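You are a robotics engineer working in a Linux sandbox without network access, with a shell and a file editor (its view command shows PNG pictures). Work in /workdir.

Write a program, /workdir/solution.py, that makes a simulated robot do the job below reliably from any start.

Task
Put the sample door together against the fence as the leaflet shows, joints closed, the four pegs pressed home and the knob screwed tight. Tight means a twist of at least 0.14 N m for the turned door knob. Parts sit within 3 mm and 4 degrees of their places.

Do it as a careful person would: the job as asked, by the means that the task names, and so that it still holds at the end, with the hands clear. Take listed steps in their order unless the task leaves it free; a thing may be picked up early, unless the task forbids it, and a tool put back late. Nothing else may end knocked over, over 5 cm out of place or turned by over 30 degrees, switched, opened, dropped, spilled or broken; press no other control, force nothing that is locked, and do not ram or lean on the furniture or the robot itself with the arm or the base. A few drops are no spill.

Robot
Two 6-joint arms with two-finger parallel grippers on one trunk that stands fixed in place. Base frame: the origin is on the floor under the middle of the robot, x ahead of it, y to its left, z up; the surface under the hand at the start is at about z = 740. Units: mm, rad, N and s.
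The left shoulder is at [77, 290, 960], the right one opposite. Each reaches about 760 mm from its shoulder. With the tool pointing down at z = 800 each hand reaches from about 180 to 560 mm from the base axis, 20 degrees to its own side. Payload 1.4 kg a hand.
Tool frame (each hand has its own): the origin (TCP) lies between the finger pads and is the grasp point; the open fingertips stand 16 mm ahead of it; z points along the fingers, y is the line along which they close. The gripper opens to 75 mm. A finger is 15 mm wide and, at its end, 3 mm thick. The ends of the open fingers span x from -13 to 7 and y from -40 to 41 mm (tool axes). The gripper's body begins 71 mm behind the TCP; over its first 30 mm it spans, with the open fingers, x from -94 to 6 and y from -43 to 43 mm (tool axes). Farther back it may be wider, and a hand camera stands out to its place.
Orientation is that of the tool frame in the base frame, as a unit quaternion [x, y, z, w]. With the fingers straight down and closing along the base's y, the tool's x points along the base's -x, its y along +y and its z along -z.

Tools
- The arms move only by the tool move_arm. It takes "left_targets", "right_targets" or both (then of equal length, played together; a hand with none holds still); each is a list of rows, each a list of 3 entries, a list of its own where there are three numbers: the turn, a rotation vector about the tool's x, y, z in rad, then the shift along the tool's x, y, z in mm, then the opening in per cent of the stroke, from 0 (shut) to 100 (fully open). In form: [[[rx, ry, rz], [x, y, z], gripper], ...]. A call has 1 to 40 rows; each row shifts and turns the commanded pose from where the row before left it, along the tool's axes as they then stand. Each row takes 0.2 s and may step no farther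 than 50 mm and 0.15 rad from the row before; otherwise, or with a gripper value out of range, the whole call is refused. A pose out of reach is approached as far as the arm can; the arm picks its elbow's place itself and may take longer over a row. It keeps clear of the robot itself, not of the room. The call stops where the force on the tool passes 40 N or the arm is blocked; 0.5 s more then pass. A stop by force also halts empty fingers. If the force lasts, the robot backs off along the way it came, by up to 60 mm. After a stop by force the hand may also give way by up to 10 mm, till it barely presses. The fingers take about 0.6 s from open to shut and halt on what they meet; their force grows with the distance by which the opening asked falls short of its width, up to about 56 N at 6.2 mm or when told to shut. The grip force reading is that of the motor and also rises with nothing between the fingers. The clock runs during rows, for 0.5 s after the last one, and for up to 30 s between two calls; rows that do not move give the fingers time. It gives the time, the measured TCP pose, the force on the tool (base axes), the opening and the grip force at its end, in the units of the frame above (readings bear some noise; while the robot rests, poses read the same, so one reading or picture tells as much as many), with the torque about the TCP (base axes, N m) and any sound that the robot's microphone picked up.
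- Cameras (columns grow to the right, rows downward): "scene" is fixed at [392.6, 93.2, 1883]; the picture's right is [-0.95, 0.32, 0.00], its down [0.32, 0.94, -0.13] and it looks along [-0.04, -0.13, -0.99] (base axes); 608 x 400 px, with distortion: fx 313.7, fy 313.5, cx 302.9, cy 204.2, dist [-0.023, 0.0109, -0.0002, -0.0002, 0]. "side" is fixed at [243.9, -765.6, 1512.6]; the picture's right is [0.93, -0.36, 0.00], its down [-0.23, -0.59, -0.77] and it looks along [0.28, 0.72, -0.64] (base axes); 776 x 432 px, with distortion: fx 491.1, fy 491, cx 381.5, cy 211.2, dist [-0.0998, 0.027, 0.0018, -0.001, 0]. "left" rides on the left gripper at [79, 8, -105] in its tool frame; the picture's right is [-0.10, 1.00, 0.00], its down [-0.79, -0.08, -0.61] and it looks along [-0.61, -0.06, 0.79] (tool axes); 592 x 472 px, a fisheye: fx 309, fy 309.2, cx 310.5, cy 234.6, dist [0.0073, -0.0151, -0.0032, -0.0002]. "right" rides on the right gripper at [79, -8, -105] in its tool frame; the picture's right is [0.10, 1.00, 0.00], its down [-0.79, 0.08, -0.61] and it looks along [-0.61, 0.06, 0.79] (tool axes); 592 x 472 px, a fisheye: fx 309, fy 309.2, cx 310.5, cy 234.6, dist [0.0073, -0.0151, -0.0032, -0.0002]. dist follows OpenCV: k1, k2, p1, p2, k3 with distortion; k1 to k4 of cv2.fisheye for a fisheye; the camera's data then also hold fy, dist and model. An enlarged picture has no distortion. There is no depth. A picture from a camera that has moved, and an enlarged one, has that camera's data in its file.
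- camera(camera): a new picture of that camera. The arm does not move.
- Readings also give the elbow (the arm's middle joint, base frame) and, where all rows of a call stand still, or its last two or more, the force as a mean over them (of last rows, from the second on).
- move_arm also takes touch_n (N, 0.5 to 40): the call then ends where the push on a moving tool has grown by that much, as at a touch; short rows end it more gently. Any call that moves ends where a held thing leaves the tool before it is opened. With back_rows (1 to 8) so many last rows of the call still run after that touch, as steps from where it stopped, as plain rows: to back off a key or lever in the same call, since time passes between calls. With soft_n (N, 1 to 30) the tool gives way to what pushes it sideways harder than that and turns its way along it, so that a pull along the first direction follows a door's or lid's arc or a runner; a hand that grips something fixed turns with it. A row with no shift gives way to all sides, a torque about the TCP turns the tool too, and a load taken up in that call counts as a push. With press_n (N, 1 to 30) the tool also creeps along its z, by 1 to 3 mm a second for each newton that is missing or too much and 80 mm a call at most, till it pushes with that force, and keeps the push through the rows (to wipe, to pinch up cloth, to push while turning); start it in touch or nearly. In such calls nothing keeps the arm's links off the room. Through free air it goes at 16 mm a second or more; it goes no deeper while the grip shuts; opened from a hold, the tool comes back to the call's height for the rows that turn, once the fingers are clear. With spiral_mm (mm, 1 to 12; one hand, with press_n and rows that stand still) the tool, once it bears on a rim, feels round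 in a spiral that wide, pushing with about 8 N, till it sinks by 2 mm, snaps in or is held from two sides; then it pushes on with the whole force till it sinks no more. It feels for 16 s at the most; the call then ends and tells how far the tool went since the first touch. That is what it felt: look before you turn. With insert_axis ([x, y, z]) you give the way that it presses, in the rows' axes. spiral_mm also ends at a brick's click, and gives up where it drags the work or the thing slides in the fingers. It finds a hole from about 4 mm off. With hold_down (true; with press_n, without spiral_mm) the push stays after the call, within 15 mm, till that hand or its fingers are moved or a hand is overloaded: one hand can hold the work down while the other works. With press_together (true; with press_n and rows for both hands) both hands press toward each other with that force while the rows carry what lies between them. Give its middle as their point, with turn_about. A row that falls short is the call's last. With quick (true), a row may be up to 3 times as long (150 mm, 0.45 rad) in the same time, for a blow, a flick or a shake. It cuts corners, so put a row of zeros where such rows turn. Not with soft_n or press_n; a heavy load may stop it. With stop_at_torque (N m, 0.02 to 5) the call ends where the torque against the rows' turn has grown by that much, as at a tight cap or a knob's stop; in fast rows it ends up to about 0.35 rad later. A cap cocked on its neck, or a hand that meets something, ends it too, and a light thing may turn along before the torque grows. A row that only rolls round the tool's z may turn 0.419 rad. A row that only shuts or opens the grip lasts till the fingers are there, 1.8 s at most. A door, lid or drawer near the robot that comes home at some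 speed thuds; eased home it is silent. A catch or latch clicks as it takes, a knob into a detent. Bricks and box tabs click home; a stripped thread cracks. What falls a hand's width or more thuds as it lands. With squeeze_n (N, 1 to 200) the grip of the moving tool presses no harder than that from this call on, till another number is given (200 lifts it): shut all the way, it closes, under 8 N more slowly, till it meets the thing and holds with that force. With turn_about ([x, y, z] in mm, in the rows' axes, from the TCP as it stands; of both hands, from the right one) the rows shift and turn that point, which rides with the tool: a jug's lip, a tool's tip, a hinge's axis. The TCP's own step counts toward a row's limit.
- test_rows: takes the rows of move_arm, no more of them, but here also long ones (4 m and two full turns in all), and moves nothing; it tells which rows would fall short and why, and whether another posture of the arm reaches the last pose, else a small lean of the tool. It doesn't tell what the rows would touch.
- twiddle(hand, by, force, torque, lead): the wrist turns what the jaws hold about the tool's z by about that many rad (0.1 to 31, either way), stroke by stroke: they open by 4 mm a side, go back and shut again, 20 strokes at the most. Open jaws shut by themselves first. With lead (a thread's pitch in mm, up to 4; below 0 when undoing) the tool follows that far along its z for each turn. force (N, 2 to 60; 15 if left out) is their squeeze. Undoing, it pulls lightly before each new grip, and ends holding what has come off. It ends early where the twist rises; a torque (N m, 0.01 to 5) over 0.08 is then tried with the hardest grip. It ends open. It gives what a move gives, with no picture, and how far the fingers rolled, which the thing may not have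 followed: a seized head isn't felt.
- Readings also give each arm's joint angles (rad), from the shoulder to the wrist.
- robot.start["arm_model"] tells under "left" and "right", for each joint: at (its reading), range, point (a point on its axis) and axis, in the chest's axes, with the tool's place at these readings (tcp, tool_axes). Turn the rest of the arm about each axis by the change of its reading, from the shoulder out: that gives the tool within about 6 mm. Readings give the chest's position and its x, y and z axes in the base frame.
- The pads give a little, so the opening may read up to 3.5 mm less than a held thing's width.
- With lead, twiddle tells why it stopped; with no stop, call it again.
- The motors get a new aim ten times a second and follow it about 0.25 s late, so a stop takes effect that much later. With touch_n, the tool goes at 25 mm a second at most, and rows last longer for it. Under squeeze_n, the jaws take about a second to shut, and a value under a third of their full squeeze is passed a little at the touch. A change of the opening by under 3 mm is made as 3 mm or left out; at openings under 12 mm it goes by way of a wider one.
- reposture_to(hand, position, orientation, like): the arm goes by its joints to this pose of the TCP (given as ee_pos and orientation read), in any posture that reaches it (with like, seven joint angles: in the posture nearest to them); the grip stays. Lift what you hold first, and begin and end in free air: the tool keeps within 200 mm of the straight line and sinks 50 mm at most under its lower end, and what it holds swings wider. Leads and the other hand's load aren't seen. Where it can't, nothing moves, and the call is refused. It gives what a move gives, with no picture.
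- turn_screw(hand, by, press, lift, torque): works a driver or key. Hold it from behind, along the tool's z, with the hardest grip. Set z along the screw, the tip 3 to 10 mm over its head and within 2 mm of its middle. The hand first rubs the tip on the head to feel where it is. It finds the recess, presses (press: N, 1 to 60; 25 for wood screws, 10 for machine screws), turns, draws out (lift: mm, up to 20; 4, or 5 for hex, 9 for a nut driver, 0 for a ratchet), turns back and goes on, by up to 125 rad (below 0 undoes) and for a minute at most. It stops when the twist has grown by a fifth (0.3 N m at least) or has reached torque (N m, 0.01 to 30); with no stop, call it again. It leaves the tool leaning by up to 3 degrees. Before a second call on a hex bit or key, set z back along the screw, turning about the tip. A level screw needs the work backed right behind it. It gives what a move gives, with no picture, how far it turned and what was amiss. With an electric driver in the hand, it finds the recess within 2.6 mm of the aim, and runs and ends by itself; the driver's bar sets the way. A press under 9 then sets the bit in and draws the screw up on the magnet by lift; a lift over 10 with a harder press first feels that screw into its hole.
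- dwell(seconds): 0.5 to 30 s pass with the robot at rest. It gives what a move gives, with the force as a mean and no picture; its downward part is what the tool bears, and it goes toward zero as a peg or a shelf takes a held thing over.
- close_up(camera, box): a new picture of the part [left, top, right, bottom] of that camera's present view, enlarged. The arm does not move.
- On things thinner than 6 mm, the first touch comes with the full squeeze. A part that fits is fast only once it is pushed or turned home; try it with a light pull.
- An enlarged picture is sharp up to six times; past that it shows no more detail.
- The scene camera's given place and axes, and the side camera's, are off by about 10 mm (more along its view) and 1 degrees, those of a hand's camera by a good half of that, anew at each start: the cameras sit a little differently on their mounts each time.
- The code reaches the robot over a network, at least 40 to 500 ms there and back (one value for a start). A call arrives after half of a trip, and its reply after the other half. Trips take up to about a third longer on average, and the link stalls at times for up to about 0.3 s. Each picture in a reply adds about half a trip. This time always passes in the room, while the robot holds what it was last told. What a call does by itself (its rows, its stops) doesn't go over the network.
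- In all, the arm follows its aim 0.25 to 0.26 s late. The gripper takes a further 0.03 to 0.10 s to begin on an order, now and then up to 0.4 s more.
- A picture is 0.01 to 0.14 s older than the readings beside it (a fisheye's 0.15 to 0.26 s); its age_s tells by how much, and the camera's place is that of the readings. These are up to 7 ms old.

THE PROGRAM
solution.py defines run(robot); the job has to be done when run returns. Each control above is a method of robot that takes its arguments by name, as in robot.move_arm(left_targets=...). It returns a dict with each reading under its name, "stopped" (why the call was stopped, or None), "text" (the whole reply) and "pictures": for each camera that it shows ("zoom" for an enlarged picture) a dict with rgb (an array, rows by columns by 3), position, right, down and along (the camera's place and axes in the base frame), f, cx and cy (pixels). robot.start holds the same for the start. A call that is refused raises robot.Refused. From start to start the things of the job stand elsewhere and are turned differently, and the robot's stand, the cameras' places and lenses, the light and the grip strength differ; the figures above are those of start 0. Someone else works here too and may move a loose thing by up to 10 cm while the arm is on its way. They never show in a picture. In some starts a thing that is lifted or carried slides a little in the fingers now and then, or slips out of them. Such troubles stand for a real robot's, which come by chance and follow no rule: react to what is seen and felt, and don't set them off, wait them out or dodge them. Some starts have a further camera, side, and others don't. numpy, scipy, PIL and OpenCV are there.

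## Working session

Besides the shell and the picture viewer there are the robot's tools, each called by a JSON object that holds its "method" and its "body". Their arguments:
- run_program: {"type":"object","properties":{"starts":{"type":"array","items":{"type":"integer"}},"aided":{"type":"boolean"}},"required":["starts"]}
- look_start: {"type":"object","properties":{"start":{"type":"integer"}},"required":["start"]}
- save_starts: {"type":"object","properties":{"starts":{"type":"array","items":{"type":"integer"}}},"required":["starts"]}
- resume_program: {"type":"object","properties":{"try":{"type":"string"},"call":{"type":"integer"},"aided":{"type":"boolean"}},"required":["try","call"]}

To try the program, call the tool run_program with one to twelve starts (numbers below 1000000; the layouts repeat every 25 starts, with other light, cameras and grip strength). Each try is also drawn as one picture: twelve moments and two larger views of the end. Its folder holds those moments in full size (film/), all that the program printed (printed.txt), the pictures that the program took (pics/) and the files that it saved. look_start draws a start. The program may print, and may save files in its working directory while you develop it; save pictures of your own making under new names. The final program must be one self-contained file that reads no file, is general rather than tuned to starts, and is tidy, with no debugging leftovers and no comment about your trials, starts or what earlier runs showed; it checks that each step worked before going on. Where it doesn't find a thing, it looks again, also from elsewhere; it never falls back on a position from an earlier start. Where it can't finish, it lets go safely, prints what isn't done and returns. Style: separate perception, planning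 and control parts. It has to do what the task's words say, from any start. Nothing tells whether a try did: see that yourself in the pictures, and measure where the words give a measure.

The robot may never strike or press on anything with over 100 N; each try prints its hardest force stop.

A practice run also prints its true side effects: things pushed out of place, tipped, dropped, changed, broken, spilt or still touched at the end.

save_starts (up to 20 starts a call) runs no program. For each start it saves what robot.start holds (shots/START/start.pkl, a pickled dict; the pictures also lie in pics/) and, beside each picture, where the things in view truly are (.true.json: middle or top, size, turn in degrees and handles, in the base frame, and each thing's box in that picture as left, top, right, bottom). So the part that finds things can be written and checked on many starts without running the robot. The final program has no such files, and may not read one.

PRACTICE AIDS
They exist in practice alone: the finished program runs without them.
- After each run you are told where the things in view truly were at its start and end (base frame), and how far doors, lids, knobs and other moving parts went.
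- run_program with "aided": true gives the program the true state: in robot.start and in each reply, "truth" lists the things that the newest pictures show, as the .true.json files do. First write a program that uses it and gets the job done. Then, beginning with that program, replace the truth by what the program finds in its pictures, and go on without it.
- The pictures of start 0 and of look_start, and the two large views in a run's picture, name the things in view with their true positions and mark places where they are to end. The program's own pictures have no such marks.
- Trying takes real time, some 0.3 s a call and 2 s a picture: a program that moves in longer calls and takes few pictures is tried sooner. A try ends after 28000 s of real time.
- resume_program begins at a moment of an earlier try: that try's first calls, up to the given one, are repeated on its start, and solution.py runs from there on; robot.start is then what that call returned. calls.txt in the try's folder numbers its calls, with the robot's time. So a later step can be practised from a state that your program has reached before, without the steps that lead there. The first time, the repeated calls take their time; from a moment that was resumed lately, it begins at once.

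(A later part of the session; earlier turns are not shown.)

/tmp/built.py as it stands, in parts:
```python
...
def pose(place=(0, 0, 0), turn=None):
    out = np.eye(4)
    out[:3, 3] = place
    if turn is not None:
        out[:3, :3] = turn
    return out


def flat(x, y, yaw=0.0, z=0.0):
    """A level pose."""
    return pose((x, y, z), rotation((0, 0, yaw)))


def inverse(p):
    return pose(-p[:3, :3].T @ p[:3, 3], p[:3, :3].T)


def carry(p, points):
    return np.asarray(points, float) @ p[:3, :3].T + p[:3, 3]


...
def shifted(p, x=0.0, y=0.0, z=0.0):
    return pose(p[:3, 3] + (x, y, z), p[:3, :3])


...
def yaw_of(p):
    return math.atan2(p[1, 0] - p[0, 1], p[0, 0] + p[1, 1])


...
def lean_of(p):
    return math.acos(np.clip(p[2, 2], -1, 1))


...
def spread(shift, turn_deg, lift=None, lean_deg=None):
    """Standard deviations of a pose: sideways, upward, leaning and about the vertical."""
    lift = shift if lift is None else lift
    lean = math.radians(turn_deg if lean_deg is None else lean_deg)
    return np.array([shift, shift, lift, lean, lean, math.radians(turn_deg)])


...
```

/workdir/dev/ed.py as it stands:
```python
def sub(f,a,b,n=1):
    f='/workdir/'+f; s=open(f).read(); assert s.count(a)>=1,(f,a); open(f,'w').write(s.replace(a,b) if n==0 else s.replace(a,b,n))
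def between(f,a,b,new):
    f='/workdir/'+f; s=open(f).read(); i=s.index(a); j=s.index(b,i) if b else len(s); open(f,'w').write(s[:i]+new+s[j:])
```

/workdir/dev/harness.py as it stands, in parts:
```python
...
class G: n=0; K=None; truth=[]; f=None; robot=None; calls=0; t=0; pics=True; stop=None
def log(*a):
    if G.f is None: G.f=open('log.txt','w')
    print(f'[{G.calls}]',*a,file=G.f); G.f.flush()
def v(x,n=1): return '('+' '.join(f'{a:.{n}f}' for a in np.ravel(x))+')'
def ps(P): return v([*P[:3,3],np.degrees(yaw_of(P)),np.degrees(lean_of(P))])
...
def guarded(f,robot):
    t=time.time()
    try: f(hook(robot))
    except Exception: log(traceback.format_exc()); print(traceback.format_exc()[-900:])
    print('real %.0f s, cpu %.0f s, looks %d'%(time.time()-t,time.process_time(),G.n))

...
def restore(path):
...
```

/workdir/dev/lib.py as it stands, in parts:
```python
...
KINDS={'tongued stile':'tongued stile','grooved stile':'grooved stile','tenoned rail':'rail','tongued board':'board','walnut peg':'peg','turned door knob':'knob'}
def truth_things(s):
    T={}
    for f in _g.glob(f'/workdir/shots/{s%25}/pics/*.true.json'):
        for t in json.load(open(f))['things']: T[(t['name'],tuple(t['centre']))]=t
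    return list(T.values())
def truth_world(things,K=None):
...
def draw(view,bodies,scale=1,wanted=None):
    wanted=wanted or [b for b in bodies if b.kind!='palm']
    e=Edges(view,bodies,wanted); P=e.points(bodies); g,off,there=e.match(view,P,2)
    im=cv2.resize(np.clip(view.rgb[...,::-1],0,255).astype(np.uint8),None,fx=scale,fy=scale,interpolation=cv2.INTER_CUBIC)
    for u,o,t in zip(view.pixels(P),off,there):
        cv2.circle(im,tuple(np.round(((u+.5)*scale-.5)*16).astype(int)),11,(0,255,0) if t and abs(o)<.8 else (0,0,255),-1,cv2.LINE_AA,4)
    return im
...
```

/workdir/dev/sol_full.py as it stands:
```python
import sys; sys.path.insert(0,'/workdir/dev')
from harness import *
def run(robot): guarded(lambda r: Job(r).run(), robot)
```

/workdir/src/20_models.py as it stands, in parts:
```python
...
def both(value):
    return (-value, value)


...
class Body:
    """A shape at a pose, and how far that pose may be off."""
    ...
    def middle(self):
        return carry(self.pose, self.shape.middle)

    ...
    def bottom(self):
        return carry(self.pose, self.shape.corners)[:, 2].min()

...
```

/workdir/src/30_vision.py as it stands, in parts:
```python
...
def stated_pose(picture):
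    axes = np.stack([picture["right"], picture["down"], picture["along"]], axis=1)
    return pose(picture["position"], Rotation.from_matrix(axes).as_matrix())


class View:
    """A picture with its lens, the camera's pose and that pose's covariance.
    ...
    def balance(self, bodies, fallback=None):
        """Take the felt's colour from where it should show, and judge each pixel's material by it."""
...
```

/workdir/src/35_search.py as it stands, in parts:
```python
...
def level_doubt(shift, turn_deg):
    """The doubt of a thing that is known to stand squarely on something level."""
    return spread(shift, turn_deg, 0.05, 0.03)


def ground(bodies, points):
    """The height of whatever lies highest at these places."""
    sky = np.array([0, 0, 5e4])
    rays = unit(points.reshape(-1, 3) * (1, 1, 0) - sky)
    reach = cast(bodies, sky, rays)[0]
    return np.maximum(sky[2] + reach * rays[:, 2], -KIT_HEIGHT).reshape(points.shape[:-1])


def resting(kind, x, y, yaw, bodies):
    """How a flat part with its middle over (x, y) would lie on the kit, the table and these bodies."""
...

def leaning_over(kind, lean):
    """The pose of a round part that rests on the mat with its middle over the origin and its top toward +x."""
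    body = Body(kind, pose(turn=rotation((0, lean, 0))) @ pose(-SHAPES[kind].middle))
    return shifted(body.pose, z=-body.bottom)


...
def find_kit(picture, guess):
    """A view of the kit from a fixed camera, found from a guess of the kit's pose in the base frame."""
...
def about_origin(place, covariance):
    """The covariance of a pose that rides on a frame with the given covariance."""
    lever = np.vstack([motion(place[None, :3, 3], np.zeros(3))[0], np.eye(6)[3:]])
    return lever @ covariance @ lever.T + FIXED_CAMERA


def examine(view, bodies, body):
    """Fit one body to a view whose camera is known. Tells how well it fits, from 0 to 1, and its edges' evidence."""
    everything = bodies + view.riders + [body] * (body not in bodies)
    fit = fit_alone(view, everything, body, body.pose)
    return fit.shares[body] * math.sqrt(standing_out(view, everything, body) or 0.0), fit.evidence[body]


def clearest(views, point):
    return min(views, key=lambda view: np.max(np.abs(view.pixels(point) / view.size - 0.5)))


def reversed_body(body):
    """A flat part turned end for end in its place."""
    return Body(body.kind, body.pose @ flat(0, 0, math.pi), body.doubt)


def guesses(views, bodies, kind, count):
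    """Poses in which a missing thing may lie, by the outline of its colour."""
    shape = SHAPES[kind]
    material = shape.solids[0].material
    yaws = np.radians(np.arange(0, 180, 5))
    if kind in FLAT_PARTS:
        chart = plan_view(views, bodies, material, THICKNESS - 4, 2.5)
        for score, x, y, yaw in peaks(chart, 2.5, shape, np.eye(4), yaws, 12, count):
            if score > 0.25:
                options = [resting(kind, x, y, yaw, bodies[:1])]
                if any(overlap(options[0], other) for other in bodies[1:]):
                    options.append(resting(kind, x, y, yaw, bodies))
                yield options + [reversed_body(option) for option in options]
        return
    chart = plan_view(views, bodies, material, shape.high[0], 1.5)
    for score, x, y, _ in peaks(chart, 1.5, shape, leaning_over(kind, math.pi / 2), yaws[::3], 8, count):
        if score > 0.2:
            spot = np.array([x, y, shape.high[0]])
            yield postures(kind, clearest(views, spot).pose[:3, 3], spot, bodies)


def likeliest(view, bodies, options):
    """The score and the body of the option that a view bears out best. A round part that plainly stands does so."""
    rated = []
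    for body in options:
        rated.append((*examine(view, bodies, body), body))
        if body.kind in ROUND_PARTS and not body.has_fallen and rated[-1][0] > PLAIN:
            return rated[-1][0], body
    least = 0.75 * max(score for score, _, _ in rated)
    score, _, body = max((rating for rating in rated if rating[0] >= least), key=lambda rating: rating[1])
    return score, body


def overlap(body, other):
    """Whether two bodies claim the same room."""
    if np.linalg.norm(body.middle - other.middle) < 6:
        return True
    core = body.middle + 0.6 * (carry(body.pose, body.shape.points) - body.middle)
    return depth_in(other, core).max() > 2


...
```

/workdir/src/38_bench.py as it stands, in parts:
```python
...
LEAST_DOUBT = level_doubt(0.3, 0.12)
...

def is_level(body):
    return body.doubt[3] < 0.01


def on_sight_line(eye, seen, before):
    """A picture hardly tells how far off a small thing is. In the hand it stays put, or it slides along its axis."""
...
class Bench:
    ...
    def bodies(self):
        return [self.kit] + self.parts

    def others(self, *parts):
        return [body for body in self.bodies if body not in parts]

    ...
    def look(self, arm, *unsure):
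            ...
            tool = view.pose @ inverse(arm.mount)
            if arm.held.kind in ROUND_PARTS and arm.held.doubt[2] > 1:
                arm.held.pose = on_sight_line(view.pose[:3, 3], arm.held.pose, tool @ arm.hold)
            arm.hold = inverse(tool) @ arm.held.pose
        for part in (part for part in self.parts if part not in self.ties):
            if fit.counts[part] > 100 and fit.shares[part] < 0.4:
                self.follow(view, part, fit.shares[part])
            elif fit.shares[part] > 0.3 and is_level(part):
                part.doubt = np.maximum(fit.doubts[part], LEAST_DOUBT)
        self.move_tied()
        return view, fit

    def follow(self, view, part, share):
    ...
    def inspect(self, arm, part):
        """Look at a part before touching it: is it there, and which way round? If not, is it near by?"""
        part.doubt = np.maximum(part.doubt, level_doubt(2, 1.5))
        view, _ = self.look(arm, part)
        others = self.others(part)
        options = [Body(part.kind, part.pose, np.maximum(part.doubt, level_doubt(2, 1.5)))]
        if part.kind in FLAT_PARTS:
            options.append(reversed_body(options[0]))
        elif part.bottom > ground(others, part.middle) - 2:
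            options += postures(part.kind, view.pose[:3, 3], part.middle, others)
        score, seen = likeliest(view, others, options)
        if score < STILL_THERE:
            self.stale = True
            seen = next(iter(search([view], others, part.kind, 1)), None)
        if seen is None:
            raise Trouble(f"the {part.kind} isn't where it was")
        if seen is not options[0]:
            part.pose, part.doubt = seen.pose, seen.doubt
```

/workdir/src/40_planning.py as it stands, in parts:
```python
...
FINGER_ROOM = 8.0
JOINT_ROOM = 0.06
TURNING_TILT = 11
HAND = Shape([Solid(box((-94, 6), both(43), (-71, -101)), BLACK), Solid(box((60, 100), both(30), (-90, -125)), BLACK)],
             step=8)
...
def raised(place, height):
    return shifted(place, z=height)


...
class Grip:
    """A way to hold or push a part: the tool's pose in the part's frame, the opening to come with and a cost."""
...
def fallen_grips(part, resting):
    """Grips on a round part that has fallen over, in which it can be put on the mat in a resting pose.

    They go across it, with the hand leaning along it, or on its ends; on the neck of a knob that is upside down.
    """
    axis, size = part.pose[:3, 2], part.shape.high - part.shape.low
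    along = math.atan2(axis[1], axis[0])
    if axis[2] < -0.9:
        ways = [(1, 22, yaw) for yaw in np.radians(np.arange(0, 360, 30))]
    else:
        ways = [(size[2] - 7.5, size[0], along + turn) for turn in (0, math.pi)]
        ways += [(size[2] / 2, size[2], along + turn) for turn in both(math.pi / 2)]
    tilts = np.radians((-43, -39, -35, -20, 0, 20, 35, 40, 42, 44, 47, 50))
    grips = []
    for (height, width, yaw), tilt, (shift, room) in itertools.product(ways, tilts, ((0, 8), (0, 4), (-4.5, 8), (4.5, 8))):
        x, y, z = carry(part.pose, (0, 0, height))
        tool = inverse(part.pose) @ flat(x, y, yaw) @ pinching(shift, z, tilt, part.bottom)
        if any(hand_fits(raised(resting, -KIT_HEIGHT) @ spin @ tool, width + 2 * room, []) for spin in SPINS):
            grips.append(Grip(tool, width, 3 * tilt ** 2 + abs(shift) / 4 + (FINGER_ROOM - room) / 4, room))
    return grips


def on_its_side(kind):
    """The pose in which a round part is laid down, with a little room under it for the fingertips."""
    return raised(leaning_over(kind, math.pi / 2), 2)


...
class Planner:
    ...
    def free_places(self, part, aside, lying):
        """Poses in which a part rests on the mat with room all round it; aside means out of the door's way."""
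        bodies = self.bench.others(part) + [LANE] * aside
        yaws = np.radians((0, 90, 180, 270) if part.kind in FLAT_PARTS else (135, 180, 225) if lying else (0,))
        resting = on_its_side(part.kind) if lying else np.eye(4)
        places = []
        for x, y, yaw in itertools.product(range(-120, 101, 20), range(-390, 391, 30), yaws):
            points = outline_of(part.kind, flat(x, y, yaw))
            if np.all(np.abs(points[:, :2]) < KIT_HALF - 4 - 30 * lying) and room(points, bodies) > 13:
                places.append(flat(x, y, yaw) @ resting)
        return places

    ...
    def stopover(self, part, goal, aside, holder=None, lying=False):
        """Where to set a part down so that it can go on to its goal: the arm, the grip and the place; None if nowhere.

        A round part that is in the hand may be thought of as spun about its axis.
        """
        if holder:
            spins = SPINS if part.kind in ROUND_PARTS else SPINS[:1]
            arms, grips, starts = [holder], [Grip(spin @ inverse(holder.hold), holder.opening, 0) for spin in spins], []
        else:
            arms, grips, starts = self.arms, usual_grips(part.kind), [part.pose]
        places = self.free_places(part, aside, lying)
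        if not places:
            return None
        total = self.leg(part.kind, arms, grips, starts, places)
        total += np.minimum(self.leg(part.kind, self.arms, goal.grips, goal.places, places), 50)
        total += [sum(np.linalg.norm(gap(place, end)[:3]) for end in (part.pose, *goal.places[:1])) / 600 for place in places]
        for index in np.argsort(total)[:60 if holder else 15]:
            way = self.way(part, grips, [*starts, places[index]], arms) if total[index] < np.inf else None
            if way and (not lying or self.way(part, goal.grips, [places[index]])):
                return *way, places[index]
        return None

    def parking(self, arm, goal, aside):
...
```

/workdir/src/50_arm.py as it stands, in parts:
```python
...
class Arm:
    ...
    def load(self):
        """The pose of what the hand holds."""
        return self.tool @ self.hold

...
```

```bash
cd /workdir; cat dev/ed.py; python3 - <<'E'
import sys; sys.path.insert(0,'dev')
from ed import *
sub('src/35_search.py','''                options = [resting(kind, x, y, yaw, bodies[:1])]
''','''                outward = np.sign((x, y)) * (np.abs(np.abs((x, y)) - KIT_HALF) < 12)
                options = [resting(kind, *((x, y) + shift * outward), yaw, bodies[:1])
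                           for shift in (0, 6, -6)[:3 if outward.any() else 1]]
''')
sub('src/40_planning.py','''    if axis[2] < -0.9:
        ways = [(1, 22, yaw) for yaw in np.radians(np.arange(0, 360, 30))]
    else:
        ways = [(size[2] - 7.5, size[0], along + turn) for turn in (0, math.pi)]
        ways += [(size[2] / 2, size[2], along + turn) for turn in both(math.pi / 2)]
''','''    if axis[2] < -0.9:
        ways = [(1, 22, yaw, 0) for yaw in np.radians(np.arange(0, 360, 30))]
    else:
        ways = [(size[2] - 7.5, size[0], along + math.pi, 0), (size[2] - 7.5, size[0], along, 3)]
        ways += [(size[2] / 2, size[2], along + turn, 0.5) for turn in both(math.pi / 2)]
''')
sub('src/40_planning.py','''    for (height, width, yaw), tilt, (shift, room) in''','''    for (height, width, yaw, cost), tilt, (shift, room) in''')
sub('src/40_planning.py','''Grip(tool, width, 3 * tilt ** 2 + abs(shift)''','''Grip(tool, width, cost + 3 * tilt ** 2 + abs(shift)''')
sub('src/40_planning.py','''(135, 180, 225) if lying''','''(90, 135, 180, 225, 270) if lying''')
sub('src/40_planning.py','''        for index in np.argsort(total)[:60 if holder else 15]:
            way = self.way(part, grips, [*starts, places[index]], arms) if total[index] < np.inf else None
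            if way and (not lying or self.way(part, goal.grips, [places[index]])):
                return *way, places[index]
        return None
''','''        plans = []
        for index in np.argsort(total)[:60 if holder else 15]:
            way = self.way(part, grips, [*starts, places[index]], arms) if total[index] < np.inf else None
            plans += [(*way, places[index])] if way else []
            about = [shifted(places[index], x, y, -LAYING_ROOM) for x in both(6) for y in both(6)]
            if way and (not lying or self.way(part, goal.grips, about)):
                return plans[-1]
        return next(iter(plans), None)
''')
sub('src/40_planning.py','''    return raised(leaning_over(kind, math.pi / 2), 2)''','''    return raised(leaning_over(kind, math.pi / 2), LAYING_ROOM)''')
sub('src/40_planning.py','''JOINT_ROOM = 0.06
''','''JOINT_ROOM = 0.06
LAYING_ROOM = 2.0
''')
E
(timeout 550 python3 dev/t_search.py runs/012_start1 runs/012_start13 runs/012_start8 runs/011_start12 2>&1 | grep -v kit | grep -v peg: | cut -c1-250) & timeout 550 python3 dev/t_fallen.py 9; wait
```

```text
def sub(f,a,b,n=1):
    f='/workdir/'+f; s=open(f).read(); assert s.count(a)>=1,(f,a); open(f,'w').write(s.replace(a,b) if n==0 else s.replace(a,b,n))
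def between(f,a,b,new):
    f='/workdir/'+f; s=open(f).read(); i=s.index(a); j=s.index(b,i) if b else len(s); open(f,'w').write(s[:i]+new+s[j:])
peg 90 (-7 268 -128 z0): l(-13.3 260.4 17.6 52.0 0.0)w8->(-7.1 307.1 19.6 -45.0 0.0)L l(-10.6 310.6 17.8 -45.0 42.0)w8->(-37.9 163.6 32.5 81.3 48.0)U r(-48.3 141.5 37.8 45.7 35.0)w8 19s
peg 90 (98 -140 -28 z0): FAIL 0s
peg 90 (69 -78 18 z18): r(74.1 -76.4 36.4 17.8 35.0)w8->(-80.0 185.7 20.4 90.0 35.0)L l(-80.0 195.0 17.8 -90.0 42.0)w8->(-77.4 163.5 32.5 79.0 48.0)U r(-87.9 141.1 37.8 48.6 35.0)w8 19s
peg 90 (-123 142 14 z0): l(-124.0 144.7 18.9 -76.3 20.0)w35->(-98.6 180.0 21.0 -0.0 5.0)L l(-100.0 195.0 17.8 -90.0 42.0)w8->(-97.1 163.5 32.5 77.8 48.0)U r(-107.6 140.9 37.8 50.2 35.0)w8 25s
   | board [ 4.  1. -6.] yaw -179 lean 0/33 | groov [3. 0. 0.] yaw -0 lean 0/0
   | tongu [0. 0. 3.] yaw -0 lean 2/0 | board [ 1. -0.  1.] yaw -1 lean 20/16
   | board [0. 1. 0.] yaw 1 lean 20/18 | groov [3. 0. 0.] yaw -0 lean 0/0
   | tongu [-1.  0. -0.] yaw 1 lean 19/19
peg 90 (-51 165 -71 z0): l(-50.9 164.6 17.6 19.2 0.0)w35->(-62.5 182.5 19.1 -45.0 15.0)L r(-70.6 169.4 17.8 45.0 42.0)w8->(-132.0 66.9 32.5 150.0 48.0)U r(-128.4 51.6 37.8 45.0 35.0)w8 28s
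peg 90 (-21 -254 -35 z0): r(-21.2 -254.2 17.6 55.1 0.0)w35->(-42.5 -267.5 19.1 -45.0 15.0)L r(-50.6 -280.6 17.8 45.0 42.0)w8->(-26.1 -252.4 32.5 -116.0 48.0)U r(-31.8 -240.8 37.8 4.0 35.0)w8 17s
peg 90 (-81 -172 90 z0): r(-81.2 -162.1 17.6 -89.9 0.0)w8->(-87.1 -172.9 19.6 -45.0 0.0)L r(-90.6 -169.4 17.8 -45.0 42.0)w8->(-60.5 -193.8 32.5 -92.0 48.0)U r(-71.6 -182.7 37.8 13.0 35.0)w8 17s
peg 90 (-63 -29 173 z18): r(-77.6 -27.6 35.8 -7.0 42.0)w8->(-0.0 -163.8 32.5 -90.1 48.0)U r(-11.5 -153.1 37.8 14.9 35.0)w8 2s
knob 74 (101 124 15 z18): l(99.4 129.2 37.6 -75.2 47.0)w28->(57.2 177.2 24.0 45.1 32.0)L l(48.5 191.5 21.0 -45.0 44.0)w31->(-124.4 56.9 30.2 -144.3 46.0)U r(-121.0 59.0 27.9 45.0 11.0)w31 10s
knob 74 (-64 -237 169 z0): r(-73.9 -235.2 22.4 -10.9 35.0)w31->(-60.5 -214.7 26.3 -96.3 39.0)U r(-61.4 -210.2 27.9 8.7 11.0)w31 2s
knob 74 (-6 -266 44 z0): r(-6.1 -265.8 22.0 -45.6 0.0)w28->(-42.7 -272.6 24.1 44.9 30.0)L r(-51.5 -258.5 21.0 -45.0 44.0)w31->(-60.2 -185.4 30.2 -92.0 46.0)U r(-61.4 -180.3 27.9 13.0 11.0)w31 11s
knob 74 (56 52 150 z17): l(47.3 57.6 39.5 -29.8 35.0)w31->(-124.0 27.4 26.3 -147.3 39.0)U r(-121.1 29.0 27.9 42.3 11.0)w31 2s
knob 90 (-120 -2 -15 z0): r(-120.5 -1.7 23.1 75.4 0.0)w28->(-42.7 -177.3 24.1 -45.0 30.0)L r(-51.5 -191.5 21.0 45.0 44.0)w31->(-40.2 -185.4 30.2 -92.6 46.0)U r(-41.4 -180.3 27.9 12.4 11.0)w31 11s
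knob 90 (-115 70 127 z0): l(-122.2 80.0 20.7 -53.1 47.0)w31->(-124.2 57.0 26.0 -144.3 43.0)U r(-121.0 59.0 27.9 45.0 11.0)w31 2s
knob 180 (12 -174 122 z0): r(7.3 -176.4 31.8 30.0 50.0)w22->(-61.3 -377.8 23.2 -90.0 41.6)L r(-60.0 -343.8 21.0 -90.0 44.0)w31->(-81.0 -245.3 30.2 -100.4 46.0)U r(-81.4 -240.1 27.9 4.6 11.0)w31 10s
knob 180 (-8 -13 91 z18): r(-12.5 -15.8 50.1 30.0 47.0)w22->(-61.3 -378.1 22.9 -90.0 44.8)L r(-60.0 -343.8 21.0 -90.0 44.0)w31->(-81.0 -245.3 30.2 -100.4 46.0)U r(-81.4 -240.1 27.9 4.6 11.0)w31 10s
knob 180 (-94 185 66 z0): r(-97.4 179.6 31.8 60.0 50.0)w22->(-80.9 -197.8 23.3 -90.0 40.8)L r(-80.0 -173.5 23.1 -90.0 0.0)w31->(-86.0 -176.8 24.8 -45.0 15.0)L r(-88.5 -171.5 20.7 -45.0 47.0)w31->(-80.1 -185.1 26.0 -91.3 43.0)U r(-81.4 -180.3 27.9 13.7 11.0)w31 19s
```

```bash
cd /workdir; cat > /tmp/a.py <<'E'
import sys; sys.path.insert(0,'/workdir/dev')
from harness import *
import lib
run='runs/012_start1'
L=pickle.load(open(run+'/log.pkl','rb')); P={d['tag'][4:]:(list(d['pics'].values())[0],d) for d in L if d['tag'].startswith('pic')}
print(P.keys())
K,TB=truth_world(L[0]['truth'])
for t in TB[1:]: print(t.kind,v(t.middle),ps(t.pose))
vw=find_kit(P['scene'][0],flat(485,-30,0,757)); Kf=stated_pose(P['scene'][0])@inverse(vw.pose)
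kit=Body('kit',np.eye(4)); B=[kit,Body('grooved stile',flat(112,0),level_doubt(2,1))]; V=[]
for i in range(3):
    p=P[f'zoom{i}'][0]; C=inverse(Kf)@stated_pose(p); z=View(p,C,about_origin(C,np.diag(spread(2,.2,4,.3)**2))); z.balance(B); f=Fit(z,B,B,{},(5,4,3,2)); V.append(z)
for opts in guesses(V,B,'board',6):
    if len(opts)>2:
        for o in opts:
            a=v(o.middle)+ps(o.pose); r=examine(clearest(V,o.middle),B,o); print(a,'->',v(o.middle),ps(o.pose),v(r,2))
t=[t for t in TB if lean_of(t.pose)>.3][0]
for dx in range(-8,9,2): o=resting('board',t.middle[0]+dx,t.middle[1],yaw_of(t.pose),B[:1]); print(dx,v(o.middle),ps(o.pose))
cv2.imwrite('/tmp/a.png',draw(clearest(V,t.middle),B+[t]))
E
python3 /tmp/a.py
```

```text
dict_keys(['scene', 'zoom0', 'zoom1', 'zoom2', 'mid_right', 'part0', 'part1', 'part2', 'mid_left', 'part3'])
tongued stile (-116.0 -295.0 14.5) (-118.5 -295.0 0.0 0.0 0.0)
rail (40.0 -205.0 9.0) (40.0 -205.0 0.0 0.0 0.0)
rail (40.0 -280.0 9.0) (40.0 -280.0 0.0 0.0 0.0)
board (-172.0 385.0 -2.0) (-165.0 384.7 -8.2 173.0 33.0)
board (-36.0 305.0 9.0) (-38.5 305.0 0.0 0.0 0.0)
board (38.0 305.0 9.0) (35.5 305.0 0.0 0.0 0.0)
board (112.0 305.0 9.0) (109.5 305.0 0.0 0.0 0.0)
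peg (5.0 -375.0 19.5) (5.0 -375.0 2.0 90.0 0.0)
peg (43.0 -375.0 19.5) (43.0 -375.0 2.0 90.0 0.0)
peg (81.0 -375.0 19.5) (81.0 -375.0 2.0 90.0 0.0)
peg (119.0 -375.0 19.5) (119.0 -375.0 2.0 90.0 0.0)
knob (-13.0 -330.0 14.0) (-13.0 -330.0 0.0 -100.0 0.0)
grooved stile (112.0 0.0 9.0) (112.0 0.0 0.0 0.0 0.0)
-8 (-182.5 385.3 -8.0) (-180.0 385.0 -17.0 173.0 0.0)
-6 (-180.5 385.3 -8.0) (-178.0 385.0 -17.0 173.0 0.0)
-4 (-178.5 385.3 -8.0) (-176.0 385.0 -17.0 173.0 0.0)
-2 (-176.5 385.3 -8.0) (-174.0 385.0 -17.0 173.0 0.0)
0 (-174.5 385.3 -8.0) (-172.0 385.0 -17.0 173.0 0.0)
2 (-172.5 385.3 -8.0) (-170.0 385.0 -17.0 173.0 0.0)
4 (-170.5 385.3 -5.1) (-169.4 385.2 -14.4 173.0 9.0)
6 (-168.4 385.3 -2.6) (-168.8 385.3 -11.9 173.0 18.0)
8 (-166.2 385.3 -0.4) (-168.1 385.5 -9.5 173.0 27.0)
```

```bash
cd /workdir; python3 - <<'E'
import sys; sys.path.insert(0,'dev')
from ed import *
sub('src/35_search.py','''                outward = np.sign((x, y)) * (np.abs(np.abs((x, y)) - KIT_HALF) < 12)
                options = [resting(kind, *((x, y) + shift * outward), yaw, bodies[:1])
                           for shift in (0, 6, -6)[:3 if outward.any() else 1]]
''','''                outward = np.sign((x, y)) * (np.abs(np.abs((x, y)) - KIT_HALF - 12) < 24)
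                options = [resting(kind, *((x, y) + shift * outward), yaw, bodies[:1])
                           for shift in (0, 5, -5, -10)[:4 if outward.any() else 1]]
''')
E
python3 /tmp/a.py | tail -n +15 | head -24
```

```text
(-172.5 387.7 -8.0)(-170.0 387.5 -17.0 175.0 0.0) -> (-173.3 386.6 -8.0) (-170.8 386.4 -17.0 174.5 0.0) (0.29 1.00)
(-177.5 387.7 -8.0)(-175.0 387.5 -17.0 175.0 0.0) -> (-175.1 386.8 -8.0) (-172.7 386.5 -17.0 173.7 0.0) (0.33 67.50)
(-167.4 387.7 -3.4)(-167.3 387.7 -12.7 175.0 15.0) -> (-169.4 386.0 -4.0) (-169.2 386.6 -13.3 174.2 15.4) (0.43 106.50)
(-162.1 387.7 0.9)(-164.9 387.9 -8.0 175.0 33.0) -> (-170.8 386.2 -0.1) (-171.9 386.7 -9.3 174.4 22.7) (0.48 130.50)
(-167.5 387.3 -8.0)(-170.0 387.5 -17.0 -5.0 0.0) -> (-168.3 386.2 -8.0) (-170.8 386.4 -17.0 -6.1 0.0) (0.56 267.50)
(-172.5 387.3 -8.0)(-175.0 387.5 -17.0 -5.0 0.0) -> (-168.6 386.1 -8.0) (-171.1 386.4 -17.0 -6.1 0.0) (0.57 275.50)
(-162.6 387.3 -4.7)(-167.3 387.7 -12.7 -5.0 15.0) -> (-169.1 386.1 -4.8) (-172.3 386.8 -13.6 -6.0 5.2) (0.59 304.50)
(-157.9 387.3 -1.8)(-164.9 387.9 -8.0 -5.0 33.0) -> (-169.8 386.1 -0.6) (-173.4 386.7 -9.2 -6.2 7.5) (0.60 275.00)
-8 (-182.5 385.3 -8.0) (-180.0 385.0 -17.0 173.0 0.0)
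-6 (-180.5 385.3 -8.0) (-178.0 385.0 -17.0 173.0 0.0)
-4 (-178.5 385.3 -8.0) (-176.0 385.0 -17.0 173.0 0.0)
-2 (-176.5 385.3 -8.0) (-174.0 385.0 -17.0 173.0 0.0)
0 (-174.5 385.3 -8.0) (-172.0 385.0 -17.0 173.0 0.0)
2 (-172.5 385.3 -8.0) (-170.0 385.0 -17.0 173.0 0.0)
4 (-170.5 385.3 -5.1) (-169.4 385.2 -14.4 173.0 9.0)
6 (-168.4 385.3 -2.6) (-168.8 385.3 -11.9 173.0 18.0)
8 (-166.2 385.3 -0.4) (-168.1 385.5 -9.5 173.0 27.0)
```

View /tmp/a.png

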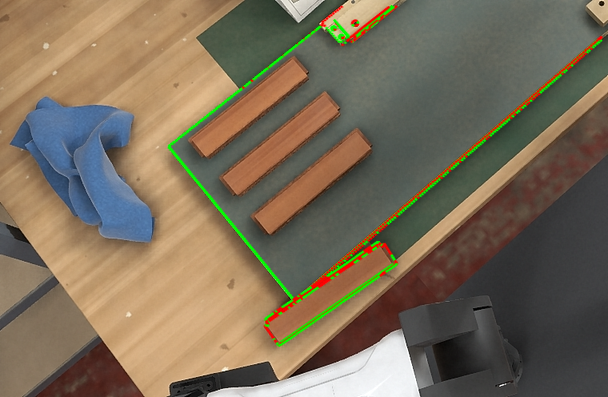

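```bash
cd /workdir; python3 - <<'E'
import sys; sys.path.insert(0,'dev')
from ed import *
between('src/35_search.py','''                outward = np.sign''','''        return
    chart''','''                yield layings(kind, x, y, yaw, bodies)
''')
sub('src/35_search.py','''def guesses(''','''def at_the_edge(x, y):
    """Which way is outward, for a flat part that may lean on the kit's edge; zero elsewhere."""
    return np.sign((x, y)) * (np.abs(np.abs((x, y)) - KIT_HALF - 12) < 24)


def layings(kind, x, y, yaw, bodies):
    """The ways in which a flat part may lie about a place: either way round, over the kit's edge or on other parts."""
    outward = at_the_edge(x, y)
    options = [resting(kind, *((x, y) + shift * outward), yaw, bodies[:1])
               for shift in (0, 5, -5, -10)[:4 if outward.any() else 1]]
    if any(overlap(options[0], other) for other in bodies[1:]):
        options.append(resting(kind, x, y, yaw, bodies))
    return options + [reversed_body(option) for option in options]


def guesses(''')
sub('src/38_bench.py','''            options.append(reversed_body(options[0]))
''','''            options.append(reversed_body(options[0]))
            if at_the_edge(*part.middle[:2]).any():
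                options += layings(part.kind, *part.middle[:2], yaw_of(part.pose), others)
''')
E
cat dev/t_hand.py; sed -n '/^def fit_alone/,/^def fit_mount/p' src/30_vision.py
```

```text
import sys; sys.path.insert(0,'/workdir/dev')
from lib import *
import glob
for run in sys.argv[1:] or sorted(glob.glob('runs/01[12]_start*')):
    L=pickle.load(open(run+'/log.pkl','rb')); P={d['tag'][4:]:(list(d['pics'].items())[0],d) for d in L if d['tag'].startswith('pic')}
    K,TB=truth_world(L[0]['truth']); B=[Body(*b) for b in pickle.load(open(run+'/found.pkl','rb'))]; M={}; out=run[5:]
    for tag,((h,p),d) in P.items():
        if h not in('left','right'): continue
        st=d['state']; w=st[h+'_gripper_width']; C=inverse(K)@stated_pose(p); T=inverse(K)@tool_of(st,h)
        v=View(p,C,np.diag(spread(14,3)**2),hand_bodies(T,w)); v.balance(B+v.riders)
        if h not in M: vm,fm=fit_mount(p,inverse(T)@C,np.diag(spread(6,.4)**2),w,v.felt); M[h]=vm.pose; out+=f' mount {fm.share:.2f}'
        for r in v.riders: r.pose=C@inverse(M[h])
        A=B+v.riders; place_camera(v,A); v.balance(A); S=[b for b in B if b.doubt is None or b.doubt[3]<.01]; f=Fit(v,A,S,{v:C}); out+=f' | {tag} {f.share:.2f}'
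        if tag.startswith('part'):
            t=L[0]['truth'][int(tag[4:])]; c=carry(inverse(K),t['centre']); b=min(B[1:],key=lambda b:np.linalg.norm(b.middle-c)); O=[x for x in B if x is not b]
            o=[Body(b.kind,b.pose,spread(4,3,4,9) if t['tilt']>2 else b.doubt)]; o.append(reversed_body(o[0])); sc=[examine(v,O,x) for x in o]; k=int(np.argmax(sc)); B[B.index(b)]=b=o[k]
            tb=min(TB[1:],key=lambda b:np.linalg.norm(b.middle-c)); out+=f' {b.kind[:5]} {sc[0]:.2f}/{sc[1]:.2f} {(b.middle-c).round(1)} y{np.degrees(wrap(yaw_of(b.pose)-yaw_of(tb.pose))):.0f} l{np.degrees(lean_of(b.pose)):.0f}/{t["tilt"]}'
        cv2.imwrite(f'/tmp/h_{run.split("start")[1]}_{tag}.png',draw(v,B+v.riders,1.5))
    print(out)
def fit_alone(view, bodies, body, prior):
    """Fit one body to a view whose camera is known: from where it is, from where its colour shows and from farther
    along its length. A later fit is kept if it is clearly the better one."""
    def attempt(start, centre, rival=None):
        body.pose = start
        fit = Fit(view, bodies, [body], {body: centre}, (4, 3, 2.5, 2))
        kept = fit if rival is None or fit.beats(rival, body) else rival
        body.pose = kept.poses[body]
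        return kept

    covariance, view.covariance = view.covariance, FIXED_CAMERA
    best = attempt(body.pose, prior)
    if best.shares[body] < WELL_MET:
        body.pose = prior
        best = attempt(place_body(view, bodies, body), prior, best)
    shift = slide(view, bodies, body)
    if shift.any():
        best = attempt(shifted(body.pose, *shift), shifted(prior, *shift), best)
    view.covariance = covariance
    return best


def hand_bodies(tool, opening):
    return [Body("fingers", tool, shape=finger_shape(round(opening * 4) / 4)), Body("palm", tool)]


def fit_mount(picture, mount, covariance, opening, felt):
```

```bash
cd /workdir; python3 - <<'E'
import sys; sys.path.insert(0,'dev')
from ed import *
sub('dev/t_hand.py',"sc=[examine(v,O,x) for x in o]; k=int(np.argmax(sc)); B[B.index(b)]=b=o[k]","o+=layings(b.kind,*b.middle[:2],yaw_of(b.pose),O) if at_the_edge(*b.middle[:2]).any() else []; s0,bb=likeliest(v,O,o); sc=[s0,len(o)]; B[B.index(b)]=b=bb")
E
python3 dev/t_hand.py runs/012_start1 runs/012_start13 runs/012_start8 runs/011_start12 runs/012_start15
```

```text
012_start1 mount 0.99 | mid_right 0.67 | part0 0.74 tongu 0.74/2.00 [-0.2 -0.9  0.5] y-0 l0/0 | part1 0.79 rail 0.80/2.00 [-0.1  0.4  0. ] y-0 l0/0 | part2 0.86 rail 0.75/2.00 [-0.1  0.5  0. ] y-0 l0/0 mount 0.93 | mid_left 0.66 | part3 0.55 board 0.64/10.00 [ 1.8  2.3 -4.8] y0 l20/33
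012_start13 mount 0.99 | mid_right 0.67 | part0 0.76 tongu 0.64/10.00 [-0.6 -0.   4.8] y0 l1/0 | part1 0.77 rail 0.68/2.00 [-0.5  0.6  0. ] y-0 l0/0 | part2 0.79 rail 0.56/2.00 [0.2 0.1 0. ] y0 l0/0 mount 0.98 | mid_left 0.62 | part3 0.70 board 0.70/10.00 [0.5 1.5 0.7] y-1 l18/16
012_start8 mount 0.94 | mid_right 0.67 | part0 0.79 tongu 0.72/2.00 [-1.3  0.5  0.5] y0 l0/0 | part1 0.82 rail 0.79/2.00 [0.1 0.9 0. ] y-0 l0/0 | part2 0.87 rail 0.81/2.00 [0.1 0.6 0. ] y-0 l0/0 mount 0.73 | mid_left 0.66 | part3 0.61 board 0.67/10.00 [-1.8 -0.2  4.2] y1 l18/18
011_start12 mount 0.96 | mid_right 0.64 | part0 0.57 tongu 0.64/10.00 [ 0.7 -0.7  0.9] y1 l22/19 | part1 0.72 rail 0.77/2.00 [-0.4  0.3  0. ] y-0 l0/0 | part2 0.82 rail 0.75/2.00 [-0.3  0.2  0. ] y-0 l0/0 mount 0.98 | mid_left 0.54 | part3 0.55 board 0.43/2.00 [0.1 1.5 0. ] y0 l0/0
012_start15 mount 0.97 | mid_right 0.69 | part0 0.77 tongu 0.74/2.00 [-0.3 -0.9  0.5] y-0 l0/0 | part1 0.82 rail 0.74/2.00 [-0.4  0.5 -0. ] y-0 l0/0 | part2 0.90 rail 0.76/2.00 [-0.1  0.4  0. ] y-0 l0/0 mount 0.99 | mid_left 0.66 | part3 0.71 board 0.56/10.00 [0.7 1.1 0. ] y0 l0/0
```

```bash
cd /workdir; python3 - <<'E'
import sys; sys.path.insert(0,'dev')
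from ed import *
sub('src/35_search.py','''    score, _, body = max((rating for rating in rated if rating[0] >= least), key=lambda rating: rating[1])
    return score, body
''','''    score, _, body = max((rating for rating in rated if rating[0] >= least),
                         key=lambda rating: rating[1] * (1 if is_level(rating[2]) else 0.9))
    bring_to_rest(body, view.pose[:3, 3], bodies)
    return score, body
''')
sub('src/35_search.py','''def leaning_over(''','''def bring_to_rest(body, eye, bodies):
    """A picture hardly tells how far off a part is. One that leans is moved along the line of sight till it touches."""
    sight = body.middle - eye
    for _ in range(0 if is_level(body) else 2):
        points = carry(body.pose, body.shape.points)
        clear = np.percentile(points[:, 2] - ground(bodies, points), 2)
        body.pose = shifted(body.pose, *(sight / -sight[2] * np.clip(clear, -4, 4)))


def leaning_over(''')
sub('src/38_bench.py','''def is_level(body):
    return body.doubt[3] < 0.01


''','')
sub('src/35_search.py','''def ground(''','''def is_level(body):
    return body.doubt[3] < 0.01


def ground(''')
sub('src/38_bench.py','''                part.doubt = np.maximum(fit.doubts[part], LEAST_DOUBT)
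''','''                part.doubt = np.maximum(fit.doubts[part], LEAST_DOUBT)
            elif not is_level(part):
                bring_to_rest(part, view.pose[:3, 3], self.others(part))
''')
E
python3 dev/t_hand.py runs/012_start1 runs/012_start13 runs/012_start8 runs/011_start12 runs/012_start15 | grep -oE "^[0-9_a-z]+|part[03][^|]*"
```

```text
012_start1
part0 0.74 tongu 0.74/2.00 [-0.2 -0.9  0.5] y-0 l0/0 
part3 0.55 board 0.64/10.00 [ 0.1  2.1 -1.3] y0 l20/33
012_start13
part0 0.76 tongu 0.64/10.00 [0.9 0.1 0.6] y0 l1/0 
part3 0.70 board 0.71/10.00 [ 1.7  1.9 -2. ] y-1 l18/16
012_start8
part0 0.79 tongu 0.72/2.00 [-1.3  0.5  0.5] y0 l0/0 
part3 0.61 board 0.67/10.00 [ 1.1 -5.2 -2. ] y1 l18/18
011_start12
part0 0.57 tongu 0.64/10.00 [ 2.4 -0.5 -3.7] y1 l22/19 
part3 0.55 board 0.43/2.00 [0.1 1.5 0. ] y0 l0/0
012_start15
part0 0.77 tongu 0.74/2.00 [-0.3 -0.9  0.5] y-0 l0/0 
part3 0.71 board 0.56/10.00 [0.7 1.1 0. ] y0 l0/0
```

```bash
cd /workdir; cat > /tmp/a.py <<'E'
import sys; sys.path.insert(0,'/workdir/dev')
from harness import *
for s in (1,8,12,13):
    T=truth_things(s); K,TB=truth_world(T)
    for t in T:
        if t['tilt']>2 and t['name'] in KINDS: print(s,{k:t[k] for k in t if k not in('box','handles')})
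    for b in TB[1:]:
        if lean_of(b.pose)>.03:
            P=carry(b.pose,b.shape.points); c=P[:,2]-ground(TB[:1],P); print('  ',v(b.middle),'bottom',b.bottom.round(1),'top',P[:,2].max().round(1),v(np.percentile(c,[0,2,5,10])))
E
python3 /tmp/a.py
```

```text
1 {'name': 'tongued board', 'centre': [288.0, 405.0, 755.0], 'size': [193.0, 41.0, 18.0], 'yaw': 83.0, 'tilt': 33, 'foot_top_z': [736.0, 774.0]}
   (-172.0 385.0 -2.0) bottom -23.2 top 21.8 (-6.1 -3.9 -2.3 -0.1)
8 {'name': 'tongued board', 'centre': [352.0, -65.0, 763.0], 'size': [193.0, 41.0, 18.0], 'yaw': -73.0, 'tilt': 18, 'foot_top_z': [739.0, 787.0]}
   (-158.0 15.0 6.0) bottom -16.5 top 26.9 (0.0 2.2 4.3 7.0)
12 {'name': 'tongued stile', 'centre': [348.0, -283.0, 767.0], 'size': [260.0, 43.0, 29.0], 'yaw': -79.0, 'tilt': 19, 'foot_top_z': [738.0, 796.0]}
   (-162.0 -353.0 10.0) bottom -17.1 top 28.2 (-0.3 3.2 6.1 8.1)
13 {'name': 'tongued board', 'centre': [309.0, 417.0, 765.0], 'size': [193.0, 41.0, 18.0], 'yaw': -120.0, 'tilt': 16, 'foot_top_z': [739.0, 792.0]}
   (-151.0 397.0 8.0) bottom -17.8 top 32.5 (-0.7 2.2 5.1 7.9)
```

```bash
cd /workdir; python3 - <<'E'
import sys; sys.path.insert(0,'dev')
from ed import *
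sub('src/35_search.py','''        clear = np.percentile(points[:, 2] - ground(bodies, points), 2)
''','''        heights = points[:, 2] - ground(bodies, points)
        clear = min(heights[points[:, 2].argmin()], np.percentile(heights, 5))
''')
E
python3 dev/t_hand.py runs/012_start1 runs/012_start13 runs/012_start8 runs/011_start12 | grep -oE "^[0-9_a-z]+|part[03][^|]*"; cp dev/sol_full.py solution.py; python3 dev/plan_test.py 1 13 | cut -c1-400
```

```text
012_start1
part0 0.74 tongu 0.74/2.00 [-0.2 -0.9  0.5] y-0 l0/0 
part3 0.55 board 0.64/10.00 [-0.   2.1 -0.9] y0 l20/33
012_start13
part0 0.76 tongu 0.64/10.00 [ 1.3  0.1 -0.4] y0 l1/0 
part3 0.71 board 0.72/10.00 [0.4 1.5 0.8] y-1 l18/16
012_start8
part0 0.79 tongu 0.72/2.00 [-1.3  0.5  0.5] y0 l0/0 
part3 0.61 board 0.67/10.00 [ 0.6 -4.3 -0.8] y1 l18/18
011_start12
part0 0.57 tongu 0.64/10.00 [ 1.1 -0.6 -0.3] y1 l22/19 
part3 0.55 board 0.43/2.00 [0.1 1.4 0. ] y-0 l0/0
1 (460 20)  R:r10 pl28r R:r10S(-120 -30 90)l10 pr28r B:l0 pl15r B:l0 pl15r B:l0 pl15r B:l0S(-120 210 0)l10 pl15r sqr20l20 T:r10 pr15r P:r28 P:r11S(-60 -150 0)l28 P:r11 P:r28 K:r11 sweep (220 220) 10s
13 (460 20)  R:r10 pl28r R:r20S(-60 30 90)l10 pr28r B:l0 pl15r B:l0 pl15r B:l0 pl15r B:l17S(-120 300 0)l0 pl15r sqr20l20 T:r0 pr15r P:r28 P:r11S(-60 -150 0)l28 P:r11 P:r28 K:r11 sweep (220 220) 10s
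```

```bash
cd /workdir; grep "=====" runs/031_start11/log.txt | tr '\n' ';' | cut -c1-1800; echo; cat > solution.py <<'E'
import sys; sys.path.insert(0,'/workdir/dev')
from harness import *
def f(r):
    j=restore('031_start11/cp_490.pkl')
    j.run()
def run(robot): guarded(f, robot)
E
```

```text
[34] ===== pushing the right rail home t=73 real=106;[53] ===== laying the left rail t=119 real=153;[102] ===== pushing the left rail home t=221 real=317;[114] ===== laying board 1 t=251 real=359;[137] ===== pushing board 1 home t=301 real=439;[156] ===== laying board 2 t=348 real=517;[191] ===== pushing board 2 home t=410 real=596;[210] ===== laying board 3 t=454 real=680;[232] ===== pushing board 3 home t=500 real=758;[243] ===== pushing board 3 home t=530 real=802;[256] ===== laying board 4 t=553 real=849;[280] ===== pushing board 4 home t=602 real=923;[295] ===== squaring the rails for the tongued stile t=638 real=983;[332] ===== pushing the tongued stile home t=703 real=1096;[349] ===== pushing the tongued stile home t=733 real=1161;[358] ===== pushing the tongued stile home t=748 real=1187;[368] ===== pressing peg 1 home t=765 real=1214;[490] ===== pressing peg 2 home t=918 real=1521;[547] ===== pressing peg 2 home t=1020 real=1666;[635] ===== pressing peg 3 home t=1158 real=1865;[670] ===== pushing the tongued stile home t=1217 real=1980;[679] ===== pressing peg 4 home t=1234 real=2004;[723] ===== screwing the knob tight t=1298 real=2123;[885] ===== pushing the tongued stile home t=1660 real=2732;[895] ===== pushing the tongued stile home t=1680 real=2757;[905] ===== None t=1696 real=2778;
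```

```bash
cd /workdir; cat > solution.py <<'E'
import sys; sys.path.insert(0,'/workdir/dev')
from harness import *
def f(r):
    j=restore('031_start11/cp_368.pkl')
    G.stop=lambda j,st: 'peg 3' in st[0]
    j.run()
def run(robot): guarded(f, robot)
E
```

```text
(no output)
```

{"method": "resume_program", "body": {"try": "031_start11", "call": 368, "aided": true}}

```text
start 11: the program ran to its end; ended at 980 s after 126 calls; force stops 0; side effects: none; picture: runs/034_start11/film.png
truly, at the start (base frame, mm): tongued stile middle [344.0, -325.0, 771.0], turned 90.0 degrees; tenoned rail middle [500.0, -235.0, 766.0], turned -90.0 degrees; tenoned rail middle [500.0, -310.0, 766.0], turned -90.0 degrees; tongued board middle [350.0, 275.0, 766.0], turned -90.0 degrees; tongued board middle [424.0, 275.0, 766.0], turned -90.0 degrees; tongued board middle [498.0, 275.0, 766.0], turned -90.0 degrees; tongued board middle [572.0, 275.0, 766.0], turned -90.0 degrees; walnut peg middle [465.0, -405.0, 776.0], turned 0.0 degrees; walnut peg middle [503.0, -405.0, 776.0], turned 0.0 degrees; walnut peg middle [541.0, -405.0, 776.0], turned 0.0 degrees; walnut peg middle [579.0, -405.0, 776.0], turned 0.0 degrees; turned door knob middle [413.0, -386.0, 771.0], turned -163.0 degrees; sample door kit board middle [460.0, -30.0, 755.0], turned -90.0 degrees; grooved stile middle [572.0, -30.0, 766.0], turned -90.0 degrees
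truly, at the end (base frame, mm): tongued stile middle [393.0, -30.0, 771.0], turned 90.0 degrees; tenoned rail middle [481.0, 81.0, 766.0], turned 90.0 degrees; tenoned rail middle [481.0, -141.0, 766.0], turned -90.0 degrees; tongued board middle [538.0, -30.0, 766.0], turned -90.0 degrees; tongued board middle [502.0, -30.0, 766.0], turned -90.0 degrees; tongued board middle [466.0, -30.0, 766.0], turned -90.0 degrees; tongued board middle [430.0, -30.0, 766.0], turned -90.0 degrees; walnut peg middle [567.0, -140.0, 777.0], turned 32.0 degrees; walnut peg middle [566.0, 80.0, 777.0], turned 115.0 degrees; walnut peg middle [541.0, -405.0, 776.0], turned 0.0 degrees; walnut peg middle [579.0, -405.0, 776.0], turned 0.0 degrees; turned door knob middle [413.0, -386.0, 771.0], turned -163.0 degrees; grooved stile middle [572.0, -30.0, 766.0], turned -90.0 degrees; sample door kit board middle [460.0, -30.0, 755.0], turned -90.0 degrees; sample door leaflet middle [753.0, -82.0, 873.0], turned -94.0 degrees; blue buffing cloth middle [651.0, 505.0, 758.0], its own corners [[542.0, 476.0, 741.0], [650.0, 502.0, 741.0], [771.0, 572.0, 741.0], [674.0, 441.0, 741.0]], 26% lying open
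While pressing peg 2 home: the left hand is held back by [ 4. -4.  6.] mm.
Traceback (most recent call last):
  File "/workdir/dev/harness.py", line 79, in guarded
    try: f(hook(robot))
         ~^^^^^^^^^^^^^
  File "solution.py", line 6, in f
    j.run()
    ~~~~~^^
  File "/workdir/src/70_job.py", line 188, in run
    if self.advance():
       ~~~~~~~~~~~~^^
  File "/workdir/dev/harness.py", line 73, in advance
    if G.stop and G.stop(j,st): raise KeyError('stop')
                                ^^^^^^^^^^^^^^^^^^^^^^
KeyError: 'stop'

real 280 s, cpu 15 s, looks 116
```

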